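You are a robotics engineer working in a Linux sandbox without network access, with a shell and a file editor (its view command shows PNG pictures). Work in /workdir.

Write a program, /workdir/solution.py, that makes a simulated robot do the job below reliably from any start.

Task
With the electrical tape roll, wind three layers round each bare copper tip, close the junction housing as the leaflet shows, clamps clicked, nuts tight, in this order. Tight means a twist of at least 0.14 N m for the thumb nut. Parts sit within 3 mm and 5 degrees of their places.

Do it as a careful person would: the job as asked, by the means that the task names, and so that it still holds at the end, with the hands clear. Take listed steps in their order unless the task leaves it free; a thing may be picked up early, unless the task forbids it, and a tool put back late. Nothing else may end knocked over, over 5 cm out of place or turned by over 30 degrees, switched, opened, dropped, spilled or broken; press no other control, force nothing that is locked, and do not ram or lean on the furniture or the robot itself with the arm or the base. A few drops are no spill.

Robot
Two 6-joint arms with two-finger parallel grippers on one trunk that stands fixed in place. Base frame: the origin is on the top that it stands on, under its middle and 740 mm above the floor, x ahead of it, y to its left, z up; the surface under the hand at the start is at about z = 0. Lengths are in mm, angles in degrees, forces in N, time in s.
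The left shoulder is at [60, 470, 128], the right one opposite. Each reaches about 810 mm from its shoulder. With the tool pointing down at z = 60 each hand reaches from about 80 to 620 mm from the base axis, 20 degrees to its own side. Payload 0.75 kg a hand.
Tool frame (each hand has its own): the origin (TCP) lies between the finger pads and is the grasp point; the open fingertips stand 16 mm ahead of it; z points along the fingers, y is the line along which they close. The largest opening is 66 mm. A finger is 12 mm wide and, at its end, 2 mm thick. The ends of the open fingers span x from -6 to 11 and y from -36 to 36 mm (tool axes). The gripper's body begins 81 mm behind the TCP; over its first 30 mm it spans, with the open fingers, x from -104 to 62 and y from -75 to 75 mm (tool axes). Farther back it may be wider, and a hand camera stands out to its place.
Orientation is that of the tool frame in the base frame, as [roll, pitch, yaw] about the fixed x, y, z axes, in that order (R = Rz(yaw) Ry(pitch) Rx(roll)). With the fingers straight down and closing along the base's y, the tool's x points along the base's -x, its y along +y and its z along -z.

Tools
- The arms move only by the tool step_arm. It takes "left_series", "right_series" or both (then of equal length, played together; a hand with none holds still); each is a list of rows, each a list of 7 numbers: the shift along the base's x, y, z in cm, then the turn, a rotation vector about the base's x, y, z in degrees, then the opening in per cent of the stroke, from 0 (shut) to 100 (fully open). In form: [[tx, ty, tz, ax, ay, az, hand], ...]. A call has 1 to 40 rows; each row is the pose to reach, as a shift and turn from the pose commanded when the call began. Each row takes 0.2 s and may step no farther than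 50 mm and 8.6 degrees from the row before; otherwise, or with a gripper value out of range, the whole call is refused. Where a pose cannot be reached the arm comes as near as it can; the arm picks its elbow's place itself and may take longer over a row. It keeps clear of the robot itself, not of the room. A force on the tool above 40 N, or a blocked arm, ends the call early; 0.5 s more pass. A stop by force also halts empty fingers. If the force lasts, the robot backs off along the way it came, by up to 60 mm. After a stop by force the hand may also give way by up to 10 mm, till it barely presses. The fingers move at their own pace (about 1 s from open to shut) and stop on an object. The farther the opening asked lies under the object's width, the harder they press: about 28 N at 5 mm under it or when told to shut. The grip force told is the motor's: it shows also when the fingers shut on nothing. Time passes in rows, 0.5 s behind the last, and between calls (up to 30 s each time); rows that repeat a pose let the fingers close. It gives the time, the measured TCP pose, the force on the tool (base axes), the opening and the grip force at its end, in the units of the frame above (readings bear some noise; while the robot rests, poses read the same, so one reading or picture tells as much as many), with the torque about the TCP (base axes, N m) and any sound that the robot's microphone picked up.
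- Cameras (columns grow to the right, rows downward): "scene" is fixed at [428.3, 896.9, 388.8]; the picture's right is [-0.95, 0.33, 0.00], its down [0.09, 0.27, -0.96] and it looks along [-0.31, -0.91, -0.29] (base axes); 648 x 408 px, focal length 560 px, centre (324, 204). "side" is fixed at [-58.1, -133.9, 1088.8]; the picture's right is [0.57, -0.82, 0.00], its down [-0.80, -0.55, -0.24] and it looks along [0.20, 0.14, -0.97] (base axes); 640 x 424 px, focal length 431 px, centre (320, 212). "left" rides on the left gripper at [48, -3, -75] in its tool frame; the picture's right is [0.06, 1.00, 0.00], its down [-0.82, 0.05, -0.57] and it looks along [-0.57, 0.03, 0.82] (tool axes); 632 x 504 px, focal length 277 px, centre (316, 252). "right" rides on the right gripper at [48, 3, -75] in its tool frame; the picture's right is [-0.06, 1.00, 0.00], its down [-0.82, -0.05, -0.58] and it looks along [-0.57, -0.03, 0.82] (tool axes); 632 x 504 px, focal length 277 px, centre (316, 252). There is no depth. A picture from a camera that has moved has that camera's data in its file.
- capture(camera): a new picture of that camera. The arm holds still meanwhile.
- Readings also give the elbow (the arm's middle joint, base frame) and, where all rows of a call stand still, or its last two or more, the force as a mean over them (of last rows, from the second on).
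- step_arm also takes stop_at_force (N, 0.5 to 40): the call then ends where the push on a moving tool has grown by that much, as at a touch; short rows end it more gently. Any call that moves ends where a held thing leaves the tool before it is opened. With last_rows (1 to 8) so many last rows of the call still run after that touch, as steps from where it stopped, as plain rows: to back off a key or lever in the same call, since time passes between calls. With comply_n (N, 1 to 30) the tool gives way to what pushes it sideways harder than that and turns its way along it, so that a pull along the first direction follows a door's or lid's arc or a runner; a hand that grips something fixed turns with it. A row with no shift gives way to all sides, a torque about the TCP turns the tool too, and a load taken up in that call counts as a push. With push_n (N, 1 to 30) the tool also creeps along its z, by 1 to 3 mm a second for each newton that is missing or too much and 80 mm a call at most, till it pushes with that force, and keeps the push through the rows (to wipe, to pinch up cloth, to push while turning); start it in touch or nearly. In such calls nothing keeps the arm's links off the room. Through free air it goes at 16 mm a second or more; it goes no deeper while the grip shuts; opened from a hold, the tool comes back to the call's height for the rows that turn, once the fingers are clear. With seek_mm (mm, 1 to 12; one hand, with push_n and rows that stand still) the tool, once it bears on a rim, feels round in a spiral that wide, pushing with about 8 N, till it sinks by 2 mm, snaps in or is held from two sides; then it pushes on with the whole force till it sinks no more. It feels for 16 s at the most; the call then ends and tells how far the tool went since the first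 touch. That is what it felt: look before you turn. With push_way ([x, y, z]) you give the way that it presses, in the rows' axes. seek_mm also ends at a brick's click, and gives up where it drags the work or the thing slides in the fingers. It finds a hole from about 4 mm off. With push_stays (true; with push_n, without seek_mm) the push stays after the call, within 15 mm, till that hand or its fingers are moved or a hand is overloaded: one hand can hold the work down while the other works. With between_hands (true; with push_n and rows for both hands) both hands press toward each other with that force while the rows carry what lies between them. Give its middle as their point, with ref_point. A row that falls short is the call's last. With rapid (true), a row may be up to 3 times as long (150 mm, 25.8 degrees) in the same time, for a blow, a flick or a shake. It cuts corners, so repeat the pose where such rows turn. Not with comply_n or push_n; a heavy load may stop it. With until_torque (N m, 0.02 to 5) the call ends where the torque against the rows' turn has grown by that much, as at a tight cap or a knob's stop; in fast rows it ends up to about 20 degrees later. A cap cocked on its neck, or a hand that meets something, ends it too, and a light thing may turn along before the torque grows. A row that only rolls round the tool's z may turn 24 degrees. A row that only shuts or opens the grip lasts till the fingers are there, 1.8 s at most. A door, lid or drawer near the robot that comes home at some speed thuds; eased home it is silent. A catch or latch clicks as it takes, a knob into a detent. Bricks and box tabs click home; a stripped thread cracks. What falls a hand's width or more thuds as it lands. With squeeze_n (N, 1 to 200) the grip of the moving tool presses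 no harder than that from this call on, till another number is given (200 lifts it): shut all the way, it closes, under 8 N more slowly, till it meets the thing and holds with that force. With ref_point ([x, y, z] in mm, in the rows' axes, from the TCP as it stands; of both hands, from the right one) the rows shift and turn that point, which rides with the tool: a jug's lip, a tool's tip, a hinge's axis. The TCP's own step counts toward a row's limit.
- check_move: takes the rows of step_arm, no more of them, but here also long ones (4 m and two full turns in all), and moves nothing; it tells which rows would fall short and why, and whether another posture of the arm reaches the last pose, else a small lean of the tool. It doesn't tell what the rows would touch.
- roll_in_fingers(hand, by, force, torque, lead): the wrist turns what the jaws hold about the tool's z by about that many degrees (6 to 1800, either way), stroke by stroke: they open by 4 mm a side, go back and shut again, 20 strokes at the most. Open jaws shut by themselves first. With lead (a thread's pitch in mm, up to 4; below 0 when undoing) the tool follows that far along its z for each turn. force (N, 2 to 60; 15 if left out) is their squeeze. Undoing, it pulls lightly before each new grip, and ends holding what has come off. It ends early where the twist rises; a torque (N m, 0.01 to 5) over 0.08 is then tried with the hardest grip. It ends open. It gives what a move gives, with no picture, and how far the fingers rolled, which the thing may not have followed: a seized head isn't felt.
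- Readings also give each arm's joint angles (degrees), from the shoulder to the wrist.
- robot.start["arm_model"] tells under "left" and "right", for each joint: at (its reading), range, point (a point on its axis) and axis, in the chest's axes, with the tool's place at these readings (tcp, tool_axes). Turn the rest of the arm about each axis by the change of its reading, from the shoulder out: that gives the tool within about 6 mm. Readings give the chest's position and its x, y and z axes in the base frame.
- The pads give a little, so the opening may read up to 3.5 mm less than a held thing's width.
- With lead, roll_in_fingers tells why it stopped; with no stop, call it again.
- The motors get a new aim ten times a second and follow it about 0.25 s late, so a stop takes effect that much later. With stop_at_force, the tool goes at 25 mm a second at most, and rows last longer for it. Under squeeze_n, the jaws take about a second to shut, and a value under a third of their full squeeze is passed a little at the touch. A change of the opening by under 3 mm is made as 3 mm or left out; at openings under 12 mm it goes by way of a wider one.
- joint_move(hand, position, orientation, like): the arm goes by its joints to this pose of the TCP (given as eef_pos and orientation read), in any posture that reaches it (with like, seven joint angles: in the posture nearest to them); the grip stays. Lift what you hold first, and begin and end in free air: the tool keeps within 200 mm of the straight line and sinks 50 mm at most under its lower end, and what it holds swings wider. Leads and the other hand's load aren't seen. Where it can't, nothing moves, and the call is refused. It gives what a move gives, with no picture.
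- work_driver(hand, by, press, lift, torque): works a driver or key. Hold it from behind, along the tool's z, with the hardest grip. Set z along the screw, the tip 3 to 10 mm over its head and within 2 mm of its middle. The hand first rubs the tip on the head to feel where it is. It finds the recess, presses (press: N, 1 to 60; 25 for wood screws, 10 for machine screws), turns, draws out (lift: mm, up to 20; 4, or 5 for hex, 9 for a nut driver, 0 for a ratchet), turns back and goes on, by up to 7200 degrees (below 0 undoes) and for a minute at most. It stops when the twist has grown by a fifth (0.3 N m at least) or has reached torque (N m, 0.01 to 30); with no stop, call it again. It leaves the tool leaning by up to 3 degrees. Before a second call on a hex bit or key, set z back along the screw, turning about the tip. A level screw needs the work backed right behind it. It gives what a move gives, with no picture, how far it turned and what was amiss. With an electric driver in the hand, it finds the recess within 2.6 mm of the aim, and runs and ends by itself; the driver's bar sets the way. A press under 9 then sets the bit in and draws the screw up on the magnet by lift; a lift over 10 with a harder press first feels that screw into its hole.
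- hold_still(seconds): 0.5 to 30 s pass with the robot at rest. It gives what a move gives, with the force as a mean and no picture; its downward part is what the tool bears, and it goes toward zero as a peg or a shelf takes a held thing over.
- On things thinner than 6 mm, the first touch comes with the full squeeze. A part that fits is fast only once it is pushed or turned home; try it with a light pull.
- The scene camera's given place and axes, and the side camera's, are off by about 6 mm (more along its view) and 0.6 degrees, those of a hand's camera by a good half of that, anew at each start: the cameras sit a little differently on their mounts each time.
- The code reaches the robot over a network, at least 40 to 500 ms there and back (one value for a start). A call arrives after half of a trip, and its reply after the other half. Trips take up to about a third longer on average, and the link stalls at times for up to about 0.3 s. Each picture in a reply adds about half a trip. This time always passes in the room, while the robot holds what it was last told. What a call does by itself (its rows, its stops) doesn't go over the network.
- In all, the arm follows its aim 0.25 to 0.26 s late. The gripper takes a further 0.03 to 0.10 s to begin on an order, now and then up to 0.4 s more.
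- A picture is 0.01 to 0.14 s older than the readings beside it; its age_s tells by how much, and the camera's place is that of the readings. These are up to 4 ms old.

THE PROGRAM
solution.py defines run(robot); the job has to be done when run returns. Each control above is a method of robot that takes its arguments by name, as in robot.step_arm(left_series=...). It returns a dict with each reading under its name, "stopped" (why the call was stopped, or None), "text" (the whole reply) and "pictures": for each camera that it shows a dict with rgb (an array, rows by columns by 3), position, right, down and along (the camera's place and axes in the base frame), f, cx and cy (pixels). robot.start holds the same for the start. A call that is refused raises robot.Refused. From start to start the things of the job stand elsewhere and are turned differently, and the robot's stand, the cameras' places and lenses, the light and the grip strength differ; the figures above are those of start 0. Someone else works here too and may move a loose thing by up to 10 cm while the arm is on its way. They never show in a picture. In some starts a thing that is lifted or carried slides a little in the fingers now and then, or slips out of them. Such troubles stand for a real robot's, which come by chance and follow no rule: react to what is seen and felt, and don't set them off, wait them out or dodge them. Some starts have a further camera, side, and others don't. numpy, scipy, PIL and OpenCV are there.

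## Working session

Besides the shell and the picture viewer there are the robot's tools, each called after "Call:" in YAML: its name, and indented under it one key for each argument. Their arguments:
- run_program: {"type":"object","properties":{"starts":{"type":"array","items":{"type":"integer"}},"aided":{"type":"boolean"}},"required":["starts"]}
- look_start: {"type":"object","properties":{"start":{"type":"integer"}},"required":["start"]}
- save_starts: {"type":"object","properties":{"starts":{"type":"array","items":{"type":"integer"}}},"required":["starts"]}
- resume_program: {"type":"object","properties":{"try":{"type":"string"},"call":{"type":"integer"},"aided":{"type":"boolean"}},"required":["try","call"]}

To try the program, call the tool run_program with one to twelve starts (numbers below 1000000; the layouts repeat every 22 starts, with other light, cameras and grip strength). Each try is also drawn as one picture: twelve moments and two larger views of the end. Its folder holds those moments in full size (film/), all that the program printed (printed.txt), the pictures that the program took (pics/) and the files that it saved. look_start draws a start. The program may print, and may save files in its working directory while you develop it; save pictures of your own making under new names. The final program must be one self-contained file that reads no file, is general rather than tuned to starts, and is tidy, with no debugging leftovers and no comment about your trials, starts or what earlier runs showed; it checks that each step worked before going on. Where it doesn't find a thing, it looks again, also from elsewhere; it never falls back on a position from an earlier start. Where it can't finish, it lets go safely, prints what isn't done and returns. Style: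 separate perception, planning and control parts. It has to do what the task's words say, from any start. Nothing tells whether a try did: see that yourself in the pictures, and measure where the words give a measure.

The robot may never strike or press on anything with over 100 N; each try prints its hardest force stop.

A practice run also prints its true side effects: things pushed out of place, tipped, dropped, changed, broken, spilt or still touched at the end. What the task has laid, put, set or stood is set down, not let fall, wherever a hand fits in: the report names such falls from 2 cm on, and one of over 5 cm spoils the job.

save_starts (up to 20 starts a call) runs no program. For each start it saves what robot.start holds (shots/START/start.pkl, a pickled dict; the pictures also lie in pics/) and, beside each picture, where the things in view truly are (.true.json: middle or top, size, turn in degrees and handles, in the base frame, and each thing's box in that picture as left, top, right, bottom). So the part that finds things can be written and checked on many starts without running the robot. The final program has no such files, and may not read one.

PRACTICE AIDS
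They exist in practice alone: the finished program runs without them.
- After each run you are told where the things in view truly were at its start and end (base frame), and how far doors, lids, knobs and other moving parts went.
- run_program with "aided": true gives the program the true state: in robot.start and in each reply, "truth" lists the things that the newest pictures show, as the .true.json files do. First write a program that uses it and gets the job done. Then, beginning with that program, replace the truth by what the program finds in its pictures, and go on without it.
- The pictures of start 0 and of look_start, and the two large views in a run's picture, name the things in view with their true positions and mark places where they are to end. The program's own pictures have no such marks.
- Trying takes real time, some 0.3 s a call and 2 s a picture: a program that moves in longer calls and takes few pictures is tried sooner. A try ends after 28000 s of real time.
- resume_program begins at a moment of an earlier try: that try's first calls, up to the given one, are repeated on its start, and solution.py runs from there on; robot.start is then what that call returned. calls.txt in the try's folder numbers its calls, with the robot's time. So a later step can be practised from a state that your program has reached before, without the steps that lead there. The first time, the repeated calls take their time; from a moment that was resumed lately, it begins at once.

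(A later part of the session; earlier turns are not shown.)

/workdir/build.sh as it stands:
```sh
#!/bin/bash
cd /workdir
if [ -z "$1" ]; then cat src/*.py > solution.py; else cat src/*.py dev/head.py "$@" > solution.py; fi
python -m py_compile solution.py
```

```bash
cd /workdir && grep -n -B14 -A22 "TROUBLE" runs/026_start86/trace.txt | cut -c1-200
```

```text
420-   fit lead clamp  [-0.1 -0.7 -1.1 -1.3  0.2 -1.5] 0.42 103
421-   fit cover  [0. 0. 0. 0. 0. 0.] 0.00 0
422-  . 292.8 r pick<fetch 5 [ 40.9 174.   44.8] F [-0.7  1.7  1.5] g 53.7 
423-  . 293.9 r pick<fetch 2 [ 39.  172.8  43.9] F [-0.7  6.8  0.6] g 53.7 
424-#41 r track<pick [ 39.  172.8  43.9] t 293.9
425-   fit lead clamp  [ 0.1 -0.1 -0.2  0.6 -0.3  0.2] 0.85 205
426-   fit tape roll  [3.3 2.6 0.  0.1 0.  4.5] 0.17 31
427-   fit lead clamp  [-0.1 -0.2 -1.9 -0.1 -0.3 -1.8] 0.50 96
428-   fit lead clamp  [ 0.6  1.4 -1.7  0.6 -0.3 -1.7] 0.85 205
429-   fit lead clamp  [ 0.5  1.3 -1.5  0.6 -0.5 -1.9] 0.81 160
430-   fit lead clamp  [ 0.1 -0.1 -2.1  0.   0.1 -1.5] 0.40 96
431-   fit cover  [0. 0. 0. 0. 0. 0.] 0.00 0
432-  >> 295.4 r right hand out of reach, approached as far as the arm can: row 2 (row 2: the arm would meet the robot's body; short by 10.0 mm and 1.0 degrees)
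433-  . 296.2 r pick<fetch 4 [ 39.6 172.4  38.2] F [ 1.2 -8.5 -2.5] g 53.7 
434:TROUBLE the right clamp Trouble("the right hand was held up: hand out of reach, approached as far as the arm can: row 2 (row 2: the arm would meet the robot's body; short by 10.0 mm and 1.0 degree
435-  . 297.5 r grip<let_go 3 [ 40.1 171.9  38.3] F [ 0.4 -9.2 -0.8] g 65.7 
436-  . 299.7 r rise<let_go 8 [ 41.  170.7  67.8] F [-0.5 -4.  -2.9] g 65.7 
437-  . 302.6 r park<free_hands 9 [126.7  85.  257.7] F [-0.6 -0.3 -2.4] g 65.7 
438-  . 307.1 r park<free_hands 18 [ 198.6 -399.1  257.8] F [1.4 1.  1. ] g 65.7 
439-  . 308.1 r park<free_hands 2 [ 203.  -399.   249.5] F [-0.4  0.8  1.6] g 65.7 
440-  . 309.2 l park<free_hands 2 [201.1 398.4 248.6] F [-0.1  0.1 -0.1] g 53.6 
441-  . 310.2 l travel<look_again 2 [198.8 401.  251.8] F [ 1.7 -0.1 -0.1] g 53.6 
442-  . 311.5 l grip<look_again 3 [198.5 400.6 251.5] F [-2.   1.2 -2.6] g 65.6 
443-  . 314.0 l travel<sweep 9 [229.8 621.2 249.7] F [-1.5 -3.2 -2.9] g 65.6 
444-#42 l sweep<look_again [229.8 621.2 249.7] t 314.0
445-  . 316.1 l travel<sweep 6 [230.2 498.7 251.7] F [2.6 1.4 2. ] g 65.6 
446-#43 l sweep<look_again [230.2 498.7 251.7] t 316.1
447-  . 318.1 l travel<sweep 6 [230.  380.3 247.3] F [-2.   0.7 -2.4] g 65.6 
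448-#44 l sweep<look_again [230.  380.3 247.3] t 318.1
449-  . 320.2 l travel<sweep 6 [230.6 259.6 248.2] F [-0.8  3.1 -2.2] g 65.6 
450-#45 l sweep<look_again [230.6 259.6 248.2] t 320.2
451-  . 322.4 l travel<sweep 6 [229.6 140.8 252.1] F [-2.2  4.8 -3.6] g 65.6 
452-#46 l sweep<look_again [229.6 140.8 252.1] t 322.4
453-  . 324.2 l travel<sweep 5 [228.8  28.8 251.2] F [-3.1  7.9 -4.2] g 65.6 
454-#47 l sweep<look_again [228.8  28.8 251.2] t 324.2
455-  . 328.0 l travel<look_again 14 [198.8 401.4 250.9] F [ 2.4 -2.5  2.2] g 65.6 
456-  . 329.1 r travel<look_again 2 [ 199.1 -401.7  252.6] F [1.5 1.9 2.8] g 65.7 
```

```bash
cd /workdir && cat src/20_planning.py
```

```text
# ======================================================================================
# Planning
# ======================================================================================

def box_points(low, high, spacing):
    """Points all over the surface of a box."""
    axes = [np.linspace(a, b, int(np.ceil(abs(b - a) / spacing)) + 1) for a, b in zip(low, high)]
    points = np.array(list(itertools.product(*axes)))
    return points[((points == low) | (points == high)).any(1)]


FINGER_POINTS = np.vstack([np.linspace(a, b, 10) for a, b in (
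    ((-1, 0, 16.2), (-27, 6, -47)), ((9, 0, 16.2), (19, 6, -47)),
    ((-1, 2.3, 16.2), (-27, 30, -47)), ((9, 2.3, 16.2), (21, 30, -47)))]
    + [box_points((-27, 5, -70), (32, 35, -45), 15)])
BODY_POINTS = np.vstack([box_points(*each, 18) for each in (
    ((-20, -75, -100), (25, 75, -70)), ((25, -20, -100), (60, 20, -76)),
    ((-104, -22, -125), (-20, 22, -81)), ((-116, -22, -135), (-70, 22, -108)),
    ((-35, -40, -220), (35, 40, -100)))])
# The robot's camera pole and its arms' feet, as cylinders: two ends and a radius.
FEET = [(60, 470, 0), (60, -470, 0)]
ROBOT_PARTS = [((0, 0, 0), (0, 0, 60), 55), ((0, 0, 0), (0, 0, 100), 37),
               ((0, 0, 98), (-165, 0, 570), 26)] + [
    (foot, foot + Z * height, radius) for foot in FEET for height, radius in ((70, 100), (180, 68))]
KEEP_OUT = (85, 120)    # height and radius round a foot into which the robot lets no hand go


def hand_points(gap):
    finger = FINGER_POINTS + Y * gap / 2
    return np.vstack([finger, finger * (1, -1, 1), BODY_POINTS])


def distance_beyond(beyond):
    return (np.linalg.norm(np.maximum(beyond, 0), axis=1) + np.minimum(beyond.max(1), 0)).min()


def box_distance(points, pose, half):
    return distance_beyond(np.abs(pose.inv()(points)) - half)


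def cylinder_distance(points, a, b, radius):
    axis, offsets = np.subtract(b, a), points - np.add(a, b) / 2
    along = offsets @ unit(axis)
    across = np.linalg.norm(offsets - np.outer(along, unit(axis)), axis=1)
    return distance_beyond(np.c_[across - radius, np.abs(along) - np.linalg.norm(axis) / 2])


class Part:
    def __init__(self, kind, pose):
        self.kind, self.pose = kind, pose

    def sits_at(self, pose):
        twist = self.pose.twist_to(pose)
        return np.abs(twist[:3]).max() < 3.5 and np.abs(twist[3:]).max() < 5

    def distance(self, points):
        half = self.kind.half
        if self.kind in (ROLL, NUT):
            return cylinder_distance(points, self.pose(-Z * half), self.pose(Z * half), half[0])
        return box_distance(points, self.pose, half)


class Scene:
    """What is known to stand on the table."""

    def __init__(self, housing):
        self.housing = housing
        self.loose, self.fitted = [], []
        self.table = TableMap()
        self.upright = {1, -1}

    @property
    def covered(self):
        return any(part.kind is COVER for part in self.fitted)

    def end(self, side):
        """The housing's frame, turned so that this end (1 or -1) is the one at +y."""
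        return self.housing @ lying(0, 0, 90 - 90 * side)

    def solids(self):
        """The housing and what is fitted to it, as boxes that stand on the table: for each
        the pose of its foot, and its half width, half length and height."""
        solids = [(self.housing, BOARD), (self.housing, BOX)]
        for side in (1, -1):
            solids.append((self.end(side) @ Pose(Y * STUD_Y), np.array([3, 3, STUD_TOP])))
            if side in self.upright:
                solids.append((self.end(side) @ Pose(JOINT_PIVOT * (1, 1, 0)),
                               np.array([4, 4, JOINT_PIVOT[2] + JOINT_LENGTH])))
        return solids + [(lying(*part.pose.p[:2], part.pose.yaw), corner + Z * part.pose.p[2])
                         for part in self.fitted for corner in part.kind.blocks()]

    def level_at(self, point):
        local = np.abs(self.housing.inv()(point)[:2])
        if self.covered and (local < BOX[:2]).all():
            return BOX[2] + COVER.PLATE
        return BOARD[2] if (local < BOARD[:2]).all() else 0.0

    def is_free(self, pose, ignore=None):
        """Whether no part is known to be at this place."""
        return all(np.linalg.norm((part.pose.p - pose.p)[:2]) > 18
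                   for part in self.fitted + self.loose if part is not ignore)

    def forget(self, part):
        """Drop a part, and any other of its kind that was thought to be in its place."""
        for parts in (self.loose, self.fitted):
            parts[:] = [each for each in parts if each.kind is not part.kind
                        or np.linalg.norm(each.pose.p - part.pose.p) > 15]

    def clearance(self, points, ignore=None, floor=0.0):
        """How far the points are from everything that stands higher than the floor."""
        distances = [cylinder_distance(points, *each) for each in ROBOT_PARTS]
        distances += [part.distance(points) for part in self.loose if part is not ignore]
        distances += [box_distance(points, pose, size) for pose, size in self.solids()
                      if size[2] > floor + 3]
        return min(*distances, self.table.distance(points))


# ---- Grasps

def grasp_at(point, pad, turn):
    """The tool in a part's frame, with the tool's point `pad` on the part's `point`."""
    return Pose(np.asarray(point, float) - turn @ pad, turn)


Grasp = namedtuple("Grasp", "tool width cost")
GRASPS = {
    ROLL: [Grasp(grasp_at(Z * 1.2, (4, 0, 10.7), pointing_down(0, pitch)), 49, abs(pitch) / 15)
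           for pitch in (0, -15, -30, 30)],
    NUT: [Grasp(grasp_at(Z * 1.0, (0.5, 0, 10.2), pointing_down()), 22, 0)]
    + [Grasp(grasp_at((0, 0, 0), (4, 0, 12.5), pointing_down(0, pitch)), 22, 1)
       for pitch in (12, -20, 40, -50, 90, -90, 130, -140, 180)],
    COVER: [Grasp(grasp_at(Z * 3.0, (4, 0, 10.7), pointing_down(90, pitch)), 30, -pitch / 15)
            for pitch in (0, -15)],
    CLAMP: [Grasp(grasp_at((0, 0, 0), (5.5, 0, 12.5), pointing_down(90, pitch)), 40, pitch % 90 > 0)
            for pitch in (0, 20, -20, 40, -50, 90, -90, 70, -70, 110, -110, 130, 180)]
    + [Grasp(grasp_at((x, 0, 0), (5.5, 0, 12.5), rot(X * turn) @ pointing_down(0, lean * x)),
             16 if turn % 180 == 0 else 20, 2.5)
       for turn in (0, 90, 180, -90) for x in (-11, 11) for lean in (0, 2.5)],
}
SHUT_TIPS = np.array([4, 0, FINGERTIP])
PLAY = 14.0         # how much wider than a part the fingers open
HOVER = 42.0        # height above a grasp from which the hand looks and comes down
ROOM = 20.0         # a clearance that is as good as any
DETOUR = 3.0        # the gain in rating that is worth setting a part down on the way
Plan = namedtuple("Plan", "rating arm grasp start goal direct")


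class Errand:
    """Where a part has to go: to one of the goals, held in one of the grasps. With `shifts`
    it is not let go there, but moved about by these."""

    def __init__(self, kind, goals, grasps=None, shifts=None):
        self.kind, self.goals, self.shifts = kind, goals, shifts
        self.grasps = grasps or GRASPS[kind]


def leeway(arm, tool, points):
    """How far these points of the hand, as the robot reads them, stay out of its keep-out."""
    foot = arm.chain.shoulder * (1, 1, 0)
    if np.linalg.norm(tool.p - foot) > 330:
        return np.inf
    read = arm.chain.pose(arm.errors.joints_for(tool, rounds=1))
    return cylinder_distance(read(points), foot, foot + Z * KEEP_OUT[0], KEEP_OUT[1])


def backing_off(arm, tool, gap):
    """The level shift, along the pads, that gives the hand leeway at the arm's foot."""
    along = unit(np.cross(tool.R[:, 1], Z))
    along *= np.sign(along @ (tool.p - arm.chain.shoulder))
    return max((along * shift for shift in range(0, 17, 2)),
               key=lambda shift: min(leeway(arm, tool.shifted(shift), hand_points(gap)), 7))


def rate_hand(scene, arm, tool, gap, floor, ignore=None):
    """Rates the room that the hand has at a pose and straight above it; below 0 it has none."""
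    if tool.R[2, 2] > -0.6 or abs(tool.R[2, 1]) > 0.3:
        return -np.inf
    above = tool.shifted(Z * HOVER)
    if any((np.abs(pose.twist_to(tool)) < (20, 20, 50, 12, 12, 25)).all() for pose in arm.barred):
        return -np.inf
    room = min(ROOM, arm.margin(tool), arm.margin(above))
    if room < 0:
        return room - 100
    points = hand_points(gap)
    room = min(room, 2 * (tool(BODY_POINTS)[:, 2].min() - floor) - 8, leeway(arm, tool, points) + 8,
               scene.clearance(np.vstack([tool(points), above(points)]), ignore, floor))
    awkward = np.abs(arm.chain.joints(tool)[[3, 5]]).sum() / 300 + 30 * abs(tool.R[2, 1])
    return min(room, 4.5 + room * 0.35) - awkward


def best_pose(scene, arm, part, grasp, poses, shifts=None):
    """Of these poses of the part, the one at which the hand has most room, and its rating."""
    gap = grasp.width if shifts else min(grasp.width + PLAY, arm.STROKE)
    best = (-np.inf, None)
    for pose in poses:
        rating = np.inf
        for at in map(pose.shifted, shifts or [0]):
            floor = min(at.p[2] - np.abs(at.R[2]) @ part.kind.half, STUD_TOP)
            rating = min(rating, rate_hand(scene, arm, at @ grasp.tool, gap, floor, part) - grasp.cost)
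            if rating <= best[0]:
                break
        else:
            best = (rating, pose)
    return best


def alike(kind, pose):
    return [pose @ symmetry for symmetry in kind.symmetries]


def stopovers(scene, part):
    """Poses on free spots of the table near the housing at which a part may be set down."""
    kind, spots = part.kind, []
    body = box_points(-kind.half, kind.half, 15)
    grid = np.array(list(itertools.product(range(100, 400, 20), range(-340, 360, 20))))
    for spot in grid[np.argsort(np.linalg.norm(grid - scene.housing.p[:2] * (1.3, 0.5), axis=1))]:
        if (len(spots) < 8 and all(np.linalg.norm(spot - other) > 70 for other in spots)
                and scene.clearance(Pose((*spot, 8))(body), part) > 32):
            spots.append(spot)
    return [kind.resting(*spot, scene.housing.yaw, stop) for spot in spots for stop in kind.stops]


def plan_carry(scene, arms, part, errand):
    """The next carry that brings a part to its goal: straight there, or to a free spot from
    which it is taken in another way."""
    kind = part.kind
    ways = list(itertools.product(arms, GRASPS[kind]))

    def ratings(poses, shifts=None):
        found = [best_pose(scene, arm, part, grasp, poses, shifts) for arm, grasp in ways]
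        return np.array([each[0] for each in found]), [each[1] for each in found]

    first, starts = ratings(alike(kind, part.pose))
    last, goals = ratings(errand.goals, errand.shifts)
    last[[not any(grasp is each for each in errand.grasps) for _, grasp in ways]] = -np.inf
    onward = last
    if np.minimum(first, last).max() < min(first.max(), last.max()) - DETOUR:
        table = [ratings(alike(kind, stop)) for stop in stopovers(scene, part)]
        room = np.array([each[0] for each in table]).reshape(-1, len(ways))
        for _ in range(2 if table else 0):
            worth = np.minimum(room, onward).max(1)
            through = np.minimum(room, worth[:, None])
            onward = np.maximum(last, through.max(0) - DETOUR)
    rating = np.minimum(first - (onward > last) * DETOUR, onward)
    way = int((rating + 0.01 * np.maximum(onward, -ROOM)).argmax())
    direct = onward[way] == last[way]
    goal = goals[way] if direct else table[through[:, way].argmax()][1][way]
    return Plan(rating[way] + DETOUR * (not direct), *ways[way], starts[way], goal, direct)


def plan_press(scene, arms, point):
    """The arm, and its tool's pose, with which shut fingers best press down on a point."""
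    ways = [(arm, grasp_at(point, SHUT_TIPS, pointing_down(yaw)))
            for arm in arms for yaw in range(0, 360, 30)]
    return max(ways, key=lambda way: rate_hand(scene, *way, 0, point[2])
               - np.abs(way[0].chain.joints(way[1]) - way[0].q).max() / 100)


# ---- Tape and joints

ORBIT = 47.0        # the radius on which the roll's middle circles a tip


def copper(scene, side):
    return scene.end(side)(JOINT_PIVOT + Z * (JOINT_LENGTH - COPPER_LENGTH / 2))


def taping_errand(scene, sides):
    """The roll has to circle these tips, held level, with the hand's camera looking ahead."""
    housing = scene.housing
    shifts = [copper(scene, side) - housing.p + ORBIT * heading(angle)
              for side in sides for angle in range(0, 360, 45)]
    shifts += [copper(scene, side) - housing.p + Z * 70 for side in sides]
    return Errand(ROLL, [housing @ lying(0, 0, yaw) for yaw in range(-45, 46, 15)],
                  GRASPS[ROLL][:2], shifts)


def touching_side(arm, tool, tip):
    """The bearing from which the roll's rim is pressed on a tip: one at which the camera sees
    the tip, and near the way in which the arm gives without rising or sinking."""
    sideways = bearing(tip - arm.chain.shoulder) + 90
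    return tool.yaw + np.clip(wrap(sideways - tool.yaw, 180), -35, 35)


def lifted(arm, tool, height):
    """The tool so much higher, leaning away from the shoulder as far as the reach requires."""
    axis = unit(np.cross(Z, arm.chain.shoulder - tool.p))
    poses = [tool.moved(np.r_[Z * height, lean * axis]) for lean in range(0, 41, 5)]
    return max(poses, key=lambda pose: min(arm.margin(pose), 6))


def pusher(end, side, angle):
    """The pose in which shut fingers lie against a joint that is bent by this angle."""
    point = JOINT_PIVOT + rot(X * angle) @ (0, 5.5, 46)
    return end @ grasp_at(point, SHUT_TIPS, rot(-X * 25) @ pointing_down(90 - 90 * side))


# ---- Routes

def straight_path(chain, start, goal, shares):
    """Poses at these shares of the straight way. The tool turns the way its joints allow."""
    q0, q1, twist = chain.joints(start), chain.joints(goal), start.twist_to(goal)
    if np.linalg.norm(twist[3:]) < 20 and np.abs(q1 - q0)[3:].max() < 150:
        return [start.moved(share * twist) for share in shares]
    return [Pose(start.p + share * twist[:3], chain.pose(q0 + share * (q1 - q0)).R)
            for share in shares]


def plan_route(scene, arm, start, goal, points, ignore):
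    """Waypoints from start to goal along which the points, in the tool's frame, stay clear."""
    def room_at(pose):
        return min(scene.clearance(pose(points), ignore), 5 * arm.margin(pose))

    def room_between(a, b):
        if min(arm.margin(a), arm.margin(b)) < min(arm.margin(start), 0):
            return -np.inf
        count = 2 + int(np.abs(a.twist_to(b) * (1, 1, 1, 3, 3, 3)).max() / 15)
        poses = straight_path(arm.chain, a, b, np.linspace(0, 1, count))
        jumps = np.abs(np.diff([arm.chain.joints(pose) for pose in poses], axis=0)).max()
        return min(map(room_at, poses)) if jumps < 45 else -np.inf

    def good_enough(options, room_of):
        """The first option with the wanted room, or else the best one; and its room."""
        best = (-np.inf, None)
        for option in options:
            best = max((room_of(option), option), best, key=lambda each: each[0])
            if best[0] >= wanted:
                break
        return best

    def gate(end, height):
        """A pose at this height that leads to the end: straight above it, where that can be."""
        above = Pose((*end.p[:2], max(height, end.p[2])), end.R)
        shifts = [0] + [aside * heading(angle) for aside in (60, 120) for angle in range(0, 360, 45)]
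        return good_enough(map(above.shifted, shifts), partial(room_between, end))[1]

    def routes():
        yield [goal]
        for height in (max(start.p[2], goal.p[2]), 110, 150, 190, 80):
            rise, fall = gate(start, height), gate(goal, height)
            yield [rise, fall, goal]
            for y in (goal.p[1] / 2 + 110 * arm.side, 260 * arm.side):
                via = np.array([240, y, max(height, 110)])
                yield [rise, Pose(via, goal.R), fall, goal]
                yield [rise, Pose(via, start.R), Pose(via, goal.R), fall, goal]

    wanted = min(ROOM, room_at(start) - 2, room_at(goal) - 2)
    room, best = good_enough(routes(), lambda route: min(map(room_between, [start] + route, route)))
    if room < min(wanted, 3):
        arm.barred.append(goal)
        raise Trouble(f"no clear way for the {arm.name} hand to {goal.p.round()}")
    return best
```

```bash
cd /workdir && ./build.sh && cp solution.py /tmp/final_v1.py && rm -rf /tmp/src_026 && cp -r src /tmp/src_026 && wc solution.py && grep -n "open(\|pickle\|truth\|import" solution.py && ls pics | head -80 && df -h /workdir | tail -1 && du -sh runs
```

```text
 2180 11408 98305 solution.py
6:import itertools
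7:import re
8:from collections import namedtuple
9:from functools import partial
11:import cv2
12:import numpy as np
13:from scipy.linalg import block_diag
14:from scipy.ndimage import gaussian_filter1d
15:from scipy.spatial.transform import Rotation
a.png
m1.png
m2.png
m3.png
/dev/vda        252G  9.7G   72G  12% /
8.1G	runs
```

Call:
run_program:
  starts: [110,111,112,113,114,115,116,117,118,119,120]

```text
start 110: the program ran to its end; ended at 1224 s after 683 calls; force stops 0; side effects: none; picture: runs/027_start110/film.png
truly, at the start (base frame, mm): electrical tape roll middle [120.0, -220.0, 9.0], turned 107.0 degrees; junction housing middle [180.0, 0.0, 29.0], turned -90.0 degrees; junction cover middle [214.0, 310.0, 10.0], turned -105.0 degrees; lead clamp middle [79.0, 167.0, 8.0], turned 93.0 degrees; thumb nut middle [306.0, 19.0, 8.0], turned -46.0 degrees; lead clamp middle [93.0, 289.0, 8.0], turned 99.0 degrees; thumb nut middle [56.0, -273.0, 8.0], turned -149.0 degrees; blue twisted joint middle [194.0, -45.0, 62.0], turned to 0.0 degrees (shut 0.0, open 90.0); jointed plug lead middle [311.0, 281.0, 5.0]; red twisted joint middle [166.0, 45.0, 62.0], turned to 0.0 degrees (shut 0.0, open 90.0); dead lead plug middle [361.0, 490.0, 8.0], turned -175.0 degrees; leaflet middle [497.0, 123.0, 133.0], turned -90.0 degrees; taping card middle [525.0, -235.0, 133.0], turned -88.0 degrees
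truly, at the end (base frame, mm): electrical tape roll middle [123.0, -219.0, 9.0], turned 107.0 degrees; junction housing middle [180.0, 0.0, 29.0], turned -90.0 degrees; junction cover middle [180.0, -1.0, 58.0], turned -90.0 degrees; lead clamp middle [180.0, -112.0, 22.0], turned -90.0 degrees; thumb nut middle [180.0, 64.0, 60.0], turned 156.0 degrees; lead clamp middle [180.0, 112.0, 22.0], turned -90.0 degrees; thumb nut middle [180.0, -64.0, 60.0], turned 14.0 degrees; jointed plug lead middle [311.0, 281.0, 5.0]; dead lead plug middle [361.0, 490.0, 8.0], turned -175.0 degrees; taping card middle [525.0, -235.0, 133.0], turned -88.0 degrees; leaflet middle [497.0, 123.0, 133.0], turned -90.0 degrees; red twisted joint middle [166.0, 7.0, 24.0], turned to 90.0 degrees (shut 0.0, open 90.0)
truly, parts that move: blue twisted joint turns from 0 (shut) to 90 (open) degrees: 0 at the start, 0 to 90 on the way, 90 at the end; red twisted joint turns from 0 (shut) to 90 (open) degrees: 0 at the start, 0 to 90 on the way, 90 at the end
All steps are done.

start 111: the program ran to its end; ended at 1474 s after 765 calls; force stops 1, the hardest at 42 N; side effects: none; picture: runs/027_start111/film.png
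truly, at the start (base frame, mm): electrical tape roll middle [109.0, -307.0, 9.0], turned -142.0 degrees; junction housing middle [180.0, 0.0, 29.0], turned -90.0 degrees; junction cover middle [185.0, 294.0, 10.0], turned 111.0 degrees; lead clamp middle [56.0, 201.0, 8.0], turned 59.0 degrees; thumb nut middle [175.0, -215.0, 8.0], turned -124.0 degrees; lead clamp middle [85.0, 328.0, 8.0], turned -19.0 degrees; thumb nut middle [55.0, -162.0, 8.0], turned 9.0 degrees; blue twisted joint middle [194.0, -45.0, 62.0], turned to 0.0 degrees (shut 0.0, open 90.0); red twisted joint middle [166.0, 45.0, 62.0], turned to 0.0 degrees (shut 0.0, open 90.0); jointed plug lead middle [311.0, 281.0, 5.0]; leaflet middle [510.0, 165.0, 133.0], turned -85.0 degrees; taping card middle [510.0, -246.0, 133.0], turned -87.0 degrees; dead lead plug middle [361.0, 490.0, 8.0], turned -175.0 degrees
truly, at the end (base frame, mm): electrical tape roll middle [110.0, -308.0, 9.0], turned -142.0 degrees; junction housing middle [180.0, 0.0, 29.0], turned -90.0 degrees; junction cover middle [180.0, -1.0, 58.0], turned 90.0 degrees; lead clamp middle [180.0, -112.0, 22.0], turned 90.0 degrees; thumb nut middle [180.0, 64.0, 60.0], turned 113.0 degrees; lead clamp middle [180.0, 112.0, 22.0], turned -90.0 degrees; thumb nut middle [180.0, -64.0, 60.0], turned -172.0 degrees; jointed plug lead middle [311.0, 281.0, 5.0]; dead lead plug middle [361.0, 490.0, 8.0], turned -175.0 degrees; taping card middle [510.0, -246.0, 133.0], turned -87.0 degrees; leaflet middle [510.0, 165.0, 133.0], turned -85.0 degrees
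truly, parts that move: blue twisted joint turns from 0 (shut) to 90 (open) degrees: 0 at the start, 0 to 90 on the way, 90 at the end; red twisted joint turns from 0 (shut) to 90 (open) degrees: 0 at the start, 0 to 90 on the way, 90 at the end
All steps are done.

start 112: the program ran to its end; ended at 1176 s after 714 calls; force stops 1, the hardest at 47 N; side effects: none; picture: runs/027_start112/film.png
truly, at the start (base frame, mm): electrical tape roll middle [296.0, -309.0, 9.0], turned 47.0 degrees; junction housing middle [180.0, -100.0, 29.0], turned -90.0 degrees; junction cover middle [209.0, 224.0, 10.0], turned -76.0 degrees; lead clamp middle [24.0, 184.0, 8.0], turned 144.0 degrees; thumb nut middle [147.0, -317.0, 8.0], turned -156.0 degrees; lead clamp middle [92.0, 273.0, 8.0], turned 11.0 degrees; thumb nut middle [51.0, -204.0, 8.0], turned 160.0 degrees; blue twisted joint middle [194.0, -145.0, 62.0], turned to 0.0 degrees (shut 0.0, open 90.0); red twisted joint middle [166.0, -55.0, 62.0], turned to 0.0 degrees (shut 0.0, open 90.0); jointed plug lead middle [311.0, 181.0, 5.0]; leaflet middle [532.0, 22.0, 133.0], turned -90.0 degrees; taping card middle [516.0, -335.0, 133.0], turned -96.0 degrees; dead lead plug middle [361.0, 390.0, 8.0], turned -175.0 degrees
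truly, at the end (base frame, mm): electrical tape roll middle [296.0, -308.0, 9.0], turned 40.0 degrees; junction housing middle [180.0, -100.0, 29.0], turned -90.0 degrees; junction cover middle [180.0, -101.0, 58.0], turned -90.0 degrees; lead clamp middle [180.0, 12.0, 22.0], turned -90.0 degrees; thumb nut middle [180.0, -164.0, 60.0], turned 48.0 degrees; lead clamp middle [180.0, -212.0, 22.0], turned -89.0 degrees; thumb nut middle [180.0, -36.0, 60.0], turned -26.0 degrees; dead lead plug middle [361.0, 390.0, 8.0], turned -175.0 degrees; jointed plug lead middle [311.0, 181.0, 5.0]; taping card middle [516.0, -335.0, 133.0], turned -96.0 degrees; blue twisted joint middle [194.0, -107.0, 24.0], turned to 90.0 degrees (shut 0.0, open 90.0); red twisted joint middle [166.0, -93.0, 25.0], turned to 88.7 degrees (shut 0.0, open 90.0)
truly, parts that move: blue twisted joint turns from 0 (shut) to 90 (open) degrees: 0 at the start, 0 to 90 on the way, 90 at the end; red twisted joint turns from 0 (shut) to 90 (open) degrees: 0 at the start, 0 to 88.7 on the way, 88.7 at the end
All steps are done.

start 113: the program ran to its end; ended at 1294 s after 722 calls; force stops 0; side effects: none; picture: runs/027_start113/film.png
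truly, at the start (base frame, mm): electrical tape roll middle [225.0, -450.0, 9.0], turned 155.0 degrees; junction housing middle [180.0, -100.0, 29.0], turned -90.0 degrees; junction cover middle [163.0, 211.0, 10.0], turned -105.0 degrees; lead clamp middle [64.0, -67.0, 8.0], turned -116.0 degrees; thumb nut middle [21.0, -324.0, 8.0], turned 27.0 degrees; lead clamp middle [6.0, 224.0, 8.0], turned -138.0 degrees; thumb nut middle [107.0, -262.0, 8.0], turned -177.0 degrees; dead lead plug middle [361.0, 390.0, 8.0], turned -175.0 degrees; taping card middle [509.0, -373.0, 133.0], turned -92.0 degrees; jointed plug lead middle [310.0, 181.0, 5.0]; blue twisted joint middle [194.0, -145.0, 62.0], turned to 0.0 degrees (shut 0.0, open 90.0); leaflet middle [481.0, 80.0, 133.0], turned -90.0 degrees
truly, at the end (base frame, mm): electrical tape roll middle [241.0, -450.0, 9.0], turned 137.0 degrees; junction housing middle [180.0, -100.0, 29.0], turned -90.0 degrees; junction cover middle [179.0, -101.0, 58.0], turned -90.0 degrees; lead clamp middle [180.0, -212.0, 22.0], turned -90.0 degrees; thumb nut middle [180.0, -164.0, 60.0], turned -170.0 degrees; lead clamp middle [180.0, 12.0, 22.0], turned -90.0 degrees; thumb nut middle [180.0, -36.0, 60.0], turned 61.0 degrees; dead lead plug middle [361.0, 390.0, 8.0], turned -175.0 degrees; taping card middle [509.0, -373.0, 133.0], turned -92.0 degrees; jointed plug lead middle [310.0, 181.0, 5.0]; blue twisted joint middle [194.0, -107.0, 24.0], turned to 90.0 degrees (shut 0.0, open 90.0); red twisted joint middle [166.0, -93.0, 24.0], turned to 90.0 degrees (shut 0.0, open 90.0)
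truly, parts that move: blue twisted joint turns from 0 (shut) to 90 (open) degrees: 0 at the start, 0 to 90 on the way, 90 at the end; red twisted joint turns from 0 (shut) to 90 (open) degrees: 0 at the start, 0 to 90 on the way, 90 at the end
All steps are done.

start 114: the program ran to its end; ended at 1527 s after 909 calls; force stops 4, the hardest at 46 N; side effects: none; picture: runs/027_start114/film.png
truly, at the start (base frame, mm): electrical tape roll middle [198.0, -370.0, 9.0], turned -8.0 degrees; junction housing middle [180.0, -50.0, 29.0], turned -90.0 degrees; junction cover middle [246.0, 276.0, 10.0], turned -73.0 degrees; lead clamp middle [74.0, 219.0, 8.0], turned -128.0 degrees; thumb nut middle [35.0, -238.0, 8.0], turned 66.0 degrees; lead clamp middle [17.0, 338.0, 8.0], turned -176.0 degrees; thumb nut middle [85.0, -26.0, 8.0], turned -36.0 degrees; blue twisted joint middle [194.0, -95.0, 62.0], turned to 0.0 degrees (shut 0.0, open 90.0); leaflet middle [512.0, 48.0, 133.0], turned -91.0 degrees; jointed plug lead middle [311.0, 231.0, 5.0]; red twisted joint middle [166.0, -5.0, 62.0], turned to 0.0 degrees (shut 0.0, open 90.0); dead lead plug middle [361.0, 440.0, 8.0], turned -175.0 degrees; taping card middle [495.0, -371.0, 133.0], turned -93.0 degrees
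truly, at the end (base frame, mm): electrical tape roll middle [206.0, -360.0, 9.0], turned 7.0 degrees; junction housing middle [180.0, -50.0, 29.0], turned -90.0 degrees; junction cover middle [180.0, -51.0, 58.0], turned -90.0 degrees; lead clamp middle [180.0, 62.0, 22.0], turned 90.0 degrees; thumb nut middle [180.0, 14.0, 60.0], turned -115.0 degrees; lead clamp middle [180.0, -162.0, 22.0], turned 90.0 degrees; thumb nut middle [180.0, -114.0, 60.0], turned -131.0 degrees; dead lead plug middle [361.0, 440.0, 8.0], turned -175.0 degrees; jointed plug lead middle [311.0, 231.0, 5.0]; taping card middle [495.0, -371.0, 133.0], turned -93.0 degrees; blue twisted joint middle [194.0, -57.0, 24.0], turned to 90.0 degrees (shut 0.0, open 90.0); red twisted joint middle [166.0, -43.0, 24.0], turned to 90.0 degrees (shut 0.0, open 90.0)
truly, parts that move: blue twisted joint turns from 0 (shut) to 90 (open) degrees: 0 at the start, 0 to 90 on the way, 90 at the end; red twisted joint turns from 0 (shut) to 90 (open) degrees: 0 at the start, 0 to 90 on the way, 90 at the end
Trouble with the left clamp: the clamp does not click
Trouble with the left clamp: the clamp does not click
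All steps are done.

start 115: the program ran to its end; ended at 943 s after 640 calls; force stops 0; side effects: none; picture: runs/027_start115/film.png
truly, at the start (base frame, mm): electrical tape roll middle [287.0, -429.0, 9.0], turned -38.0 degrees; junction housing middle [180.0, -100.0, 29.0], turned -90.0 degrees; junction cover middle [262.0, 208.0, 10.0], turned -83.0 degrees; lead clamp middle [99.0, 106.0, 8.0], turned -89.0 degrees; thumb nut middle [81.0, -343.0, 8.0], turned 135.0 degrees; lead clamp middle [94.0, 184.0, 8.0], turned -146.0 degrees; thumb nut middle [29.0, -234.0, 8.0], turned 112.0 degrees; taping card middle [520.0, -406.0, 133.0], turned -89.0 degrees; dead lead plug middle [361.0, 390.0, 8.0], turned -175.0 degrees; blue twisted joint middle [194.0, -145.0, 62.0], turned to 0.0 degrees (shut 0.0, open 90.0); jointed plug lead middle [311.0, 181.0, 5.0]
truly, at the end (base frame, mm): electrical tape roll middle [127.0, -234.0, 21.0], turned 42.0 degrees; junction housing middle [180.0, -100.0, 29.0], turned -90.0 degrees; junction cover middle [262.0, 208.0, 10.0], turned -83.0 degrees; lead clamp middle [99.0, 106.0, 8.0], turned -89.0 degrees; thumb nut middle [81.0, -343.0, 8.0], turned 135.0 degrees; lead clamp middle [94.0, 184.0, 8.0], turned -146.0 degrees; thumb nut middle [29.0, -234.0, 8.0], turned 112.0 degrees; dead lead plug middle [361.0, 390.0, 8.0], turned -175.0 degrees; blue twisted joint middle [194.0, -145.0, 62.0], turned to 0.5 degrees (shut 0.0, open 90.0); jointed plug lead middle [311.0, 181.0, 5.0]; taping card middle [520.0, -406.0, 133.0], turned -89.0 degrees; red twisted joint middle [166.0, -55.0, 62.0], turned to 0.4 degrees (shut 0.0, open 90.0)
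truly, parts that move: blue twisted joint turns from 0 (shut) to 90 (open) degrees: 0 at the start, 0 to 0.6 on the way, 0.5 at the end; red twisted joint turns from 0 (shut) to 90 (open) degrees: 0 at the start, 0 to 0.6 on the way, 0.4 at the end
Trouble with putting the roll back: the tape roll has left the fingers
Trouble with putting the roll back: no loose tape roll is in sight
Trouble with putting the roll back: no loose tape roll is in sight
Trouble with putting the roll back: no loose tape roll is in sight
Not done: putting the roll back, bending the left joint, bending the right joint, the left clamp, the right clamp, the cover, the left nut, the right nut

start 116: the program ran to its end; ended at 1255 s after 706 calls; force stops 0; side effects: none; picture: runs/027_start116/film.png
truly, at the start (base frame, mm): electrical tape roll middle [6.0, -131.0, 9.0], turned -14.0 degrees; junction housing middle [180.0, -100.0, 29.0], turned -90.0 degrees; junction cover middle [187.0, 232.0, 10.0], turned -101.0 degrees; lead clamp middle [55.0, 135.0, 8.0], turned -19.0 degrees; thumb nut middle [236.0, -375.0, 8.0], turned -4.0 degrees; lead clamp middle [11.0, 197.0, 8.0], turned -61.0 degrees; thumb nut middle [357.0, -173.0, 8.0], turned -77.0 degrees; leaflet middle [500.0, 112.0, 133.0], turned -91.0 degrees; taping card middle [505.0, -293.0, 133.0], turned -89.0 degrees; blue twisted joint middle [194.0, -145.0, 62.0], turned to 0.0 degrees (shut 0.0, open 90.0); jointed plug lead middle [311.0, 181.0, 5.0]; red twisted joint middle [166.0, -55.0, 62.0], turned to 0.0 degrees (shut 0.0, open 90.0); dead lead plug middle [361.0, 390.0, 8.0], turned -175.0 degrees
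truly, at the end (base frame, mm): electrical tape roll middle [10.0, -130.0, 9.0], turned -14.0 degrees; junction housing middle [180.0, -100.0, 29.0], turned -90.0 degrees; junction cover middle [181.0, -101.0, 58.0], turned -90.0 degrees; lead clamp middle [180.0, -212.0, 22.0], turned -90.0 degrees; thumb nut middle [180.0, -164.0, 60.0], turned -136.0 degrees; lead clamp middle [180.0, 12.0, 22.0], turned 90.0 degrees; thumb nut middle [180.0, -36.0, 60.0], turned 22.0 degrees; dead lead plug middle [361.0, 390.0, 8.0], turned -175.0 degrees; jointed plug lead middle [311.0, 181.0, 5.0]; taping card middle [505.0, -293.0, 133.0], turned -89.0 degrees; red twisted joint middle [166.0, -93.0, 24.0], turned to 89.8 degrees (shut 0.0, open 90.0); leaflet middle [500.0, 112.0, 133.0], turned -91.0 degrees
truly, parts that move: blue twisted joint turns from 0 (shut) to 90 (open) degrees: 0 at the start, 0 to 90 on the way, 90 at the end; red twisted joint turns from 0 (shut) to 90 (open) degrees: 0 at the start, 0 to 89.8 on the way, 89.8 at the end
All steps are done.

start 117: the program ran to its end; ended at 1210 s after 705 calls; force stops 0; side effects: none; picture: runs/027_start117/film.png
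truly, at the start (base frame, mm): electrical tape roll middle [137.0, -240.0, 9.0], turned 55.0 degrees; junction housing middle [180.0, 0.0, 29.0], turned -90.0 degrees; junction cover middle [183.0, 324.0, 10.0], turned -98.0 degrees; lead clamp middle [75.0, 324.0, 8.0], turned 42.0 degrees; thumb nut middle [295.0, -305.0, 8.0], turned 114.0 degrees; lead clamp middle [72.0, 197.0, 8.0], turned 54.0 degrees; thumb nut middle [15.0, -106.0, 8.0], turned 16.0 degrees; blue twisted joint middle [194.0, -45.0, 62.0], turned to 0.0 degrees (shut 0.0, open 90.0); taping card middle [506.0, -197.0, 133.0], turned -94.0 degrees; red twisted joint middle [166.0, 45.0, 62.0], turned to 0.0 degrees (shut 0.0, open 90.0); leaflet middle [488.0, 167.0, 133.0], turned -90.0 degrees; jointed plug lead middle [311.0, 281.0, 5.0]; dead lead plug middle [361.0, 490.0, 8.0], turned -175.0 degrees
truly, at the end (base frame, mm): electrical tape roll middle [138.0, -238.0, 9.0], turned 55.0 degrees; junction housing middle [180.0, 0.0, 29.0], turned -90.0 degrees; junction cover middle [179.0, -1.0, 58.0], turned 90.0 degrees; lead clamp middle [180.0, -112.0, 22.0], turned 91.0 degrees; thumb nut middle [180.0, 64.0, 60.0], turned 21.0 degrees; lead clamp middle [180.0, 112.0, 22.0], turned 90.0 degrees; thumb nut middle [180.0, -64.0, 60.0], turned -142.0 degrees; jointed plug lead middle [311.0, 281.0, 5.0]; dead lead plug middle [361.0, 490.0, 8.0], turned -175.0 degrees; taping card middle [506.0, -197.0, 133.0], turned -94.0 degrees; leaflet middle [488.0, 167.0, 133.0], turned -90.0 degrees
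truly, parts that move: blue twisted joint turns from 0 (shut) to 90 (open) degrees: 0 at the start, 0 to 90 on the way, 90 at the end; red twisted joint turns from 0 (shut) to 90 (open) degrees: 0 at the start, 0 to 90 on the way, 90 at the end
All steps are done.

start 118: the program ran to its end; ended at 1374 s after 732 calls; force stops 0; side effects: none; picture: runs/027_start118/film.png
truly, at the start (base frame, mm): electrical tape roll middle [17.0, -235.0, 9.0], turned 29.0 degrees; junction housing middle [180.0, -100.0, 29.0], turned -90.0 degrees; junction cover middle [218.0, 195.0, 10.0], turned -110.0 degrees; lead clamp middle [26.0, 121.0, 8.0], turned -90.0 degrees; thumb nut middle [19.0, -161.0, 8.0], turned 149.0 degrees; lead clamp middle [78.0, 224.0, 8.0], turned -132.0 degrees; thumb nut middle [234.0, -395.0, 8.0], turned -42.0 degrees; blue twisted joint middle [194.0, -145.0, 62.0], turned to 0.0 degrees (shut 0.0, open 90.0); dead lead plug middle [361.0, 390.0, 8.0], turned -175.0 degrees; taping card middle [538.0, -334.0, 133.0], turned -90.0 degrees; red twisted joint middle [166.0, -55.0, 62.0], turned to 0.0 degrees (shut 0.0, open 90.0); jointed plug lead middle [310.0, 181.0, 5.0]
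truly, at the end (base frame, mm): electrical tape roll middle [19.0, -236.0, 9.0], turned 29.0 degrees; junction housing middle [180.0, -100.0, 29.0], turned -90.0 degrees; junction cover middle [180.0, -100.0, 58.0], turned -90.0 degrees; lead clamp middle [180.0, -212.0, 22.0], turned -90.0 degrees; thumb nut middle [180.0, -36.0, 60.0], turned -20.0 degrees; lead clamp middle [180.0, 12.0, 22.0], turned -90.0 degrees; thumb nut middle [180.0, -164.0, 60.0], turned 178.0 degrees; dead lead plug middle [361.0, 390.0, 8.0], turned -175.0 degrees; jointed plug lead middle [310.0, 181.0, 5.0]; taping card middle [538.0, -334.0, 133.0], turned -90.0 degrees
truly, parts that move: blue twisted joint turns from 0 (shut) to 90 (open) degrees: 0 at the start, 0 to 90 on the way, 90 at the end; red twisted joint turns from 0 (shut) to 90 (open) degrees: 0 at the start, 0 to 89.3 on the way, 89.3 at the end
All steps are done.

start 119: the program ran to its end; ended at 1331 s after 767 calls; force stops 1, the hardest at 46 N; side effects: none; picture: runs/027_start119/film.png
truly, at the start (base frame, mm): electrical tape roll middle [39.0, -326.0, 9.0], turned -61.0 degrees; junction housing middle [180.0, 0.0, 29.0], turned -90.0 degrees; junction cover middle [238.0, 447.0, 10.0], turned -55.0 degrees; lead clamp middle [88.0, 230.0, 8.0], turned -123.0 degrees; thumb nut middle [43.0, -105.0, 8.0], turned 116.0 degrees; lead clamp middle [20.0, 280.0, 8.0], turned -42.0 degrees; thumb nut middle [92.0, -173.0, 8.0], turned 148.0 degrees; taping card middle [492.0, -294.0, 133.0], turned -81.0 degrees; dead lead plug middle [361.0, 490.0, 8.0], turned -175.0 degrees; jointed plug lead middle [311.0, 281.0, 5.0]; leaflet middle [497.0, 98.0, 133.0], turned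 -88.0 degrees
truly, at the end (base frame, mm): electrical tape roll middle [39.0, -328.0, 9.0], turned 15.0 degrees; junction housing middle [180.0, 0.0, 29.0], turned -90.0 degrees; junction cover middle [181.0, -1.0, 58.0], turned 90.0 degrees; lead clamp middle [180.0, 112.0, 22.0], turned 90.0 degrees; thumb nut middle [180.0, -64.0, 60.0], turned 54.0 degrees; lead clamp middle [180.0, -112.0, 22.0], turned 90.0 degrees; thumb nut middle [180.0, 64.0, 60.0], turned 19.0 degrees; jointed plug lead middle [311.0, 281.0, 5.0]; dead lead plug middle [361.0, 490.0, 8.0], turned -175.0 degrees; taping card middle [492.0, -294.0, 133.0], turned -81.0 degrees; leaflet middle [497.0, 98.0, 133.0], turned -88.0 degrees
truly, parts that move: blue twisted joint turns from 0 (shut) to 90 (open) degrees: 0 at the start, 0 to 90 on the way, 90 at the end; red twisted joint turns from 0 (shut) to 90 (open) degrees: 0 at the start, 0 to 90 on the way, 90 at the end
Trouble with the left clamp: the right hand was held up: hand out of reach, approached as far as the arm can: row 1 (row 1: the arm would meet the robot's body; short by 31.0 mm and 1.0 degrees)
All steps are done.

start 120: the program ran to its end; ended at 1506 s after 867 calls; force stops 1, the hardest at 43 N; side effects: none; picture: runs/027_start120/film.png
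truly, at the start (base frame, mm): electrical tape roll middle [47.0, -286.0, 9.0], turned -58.0 degrees; junction housing middle [180.0, 0.0, 29.0], turned -90.0 degrees; junction cover middle [267.0, 317.0, 10.0], turned -103.0 degrees; lead clamp middle [18.0, 108.0, 8.0], turned 136.0 degrees; thumb nut middle [216.0, -354.0, 8.0], turned 67.0 degrees; lead clamp middle [42.0, 333.0, 8.0], turned 130.0 degrees; thumb nut middle [183.0, -275.0, 8.0], turned 147.0 degrees; blue twisted joint middle [194.0, -45.0, 62.0], turned to 0.0 degrees (shut 0.0, open 90.0); red twisted joint middle [166.0, 45.0, 62.0], turned to 0.0 degrees (shut 0.0, open 90.0); taping card middle [504.0, -276.0, 133.0], turned -89.0 degrees; leaflet middle [505.0, 106.0, 133.0], turned -89.0 degrees; jointed plug lead middle [310.0, 281.0, 5.0]
truly, at the end (base frame, mm): electrical tape roll middle [49.0, -287.0, 9.0], turned -59.0 degrees; junction housing middle [180.0, 0.0, 29.0], turned -90.0 degrees; junction cover middle [180.0, 0.0, 58.0], turned -90.0 degrees; lead clamp middle [180.0, 112.0, 22.0], turned -89.0 degrees; thumb nut middle [180.0, -64.0, 60.0], turned 10.0 degrees; lead clamp middle [180.0, -112.0, 22.0], turned -90.0 degrees; thumb nut middle [180.0, 64.0, 60.0], turned -74.0 degrees; jointed plug lead middle [310.0, 281.0, 5.0]; dead lead plug middle [361.0, 490.0, 8.0], turned -175.0 degrees; taping card middle [504.0, -276.0, 133.0], turned -89.0 degrees; leaflet middle [505.0, 106.0, 133.0], turned -89.0 degrees
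truly, parts that move: blue twisted joint turns from 0 (shut) to 90 (open) degrees: 0 at the start, 0 to 90 on the way, 90 at the end; red twisted joint turns from 0 (shut) to 90 (open) degrees: 0 at the start, 0 to 90 on the way, 90 at the end
Trouble with the right nut: the thumb nut has left the fingers
All steps are done.
```

```bash
cd /workdir; ls runs/027_start115 runs/027_start115/pics | head -30; ls runs/027_start115/pics | wc -l; head -5 runs/027_start115/calls.txt | cut -c1-250; for s in 111 112 114 119 120; do echo "-- $s"; grep -n -i "force\|heard" runs/027_start$s/calls.txt | cut -c1-220 | head -12; done
```

```text
runs/027_start115:
calls.txt
film
film.png
pics
printed.txt
solution.py

runs/027_start115/pics:
000_left.json
000_left.png
000_right.json
000_right.png
000_scene.json
000_scene.png
000_side.json
000_side.png
008_left.json
008_left.png
010_left.json
010_left.png
013_left.json
013_left.png
015_left.json
015_left.png
017_left.json
017_left.png
020_left.json
020_left.png
024_right.json
394
1 0.9 s joint_move
2 5.1 s step_arm
3 6.0 s joint_move
4 10.2 s step_arm
5 12.6 s step_arm
-- 111
-- 112
-- 114
-- 119
-- 120
```

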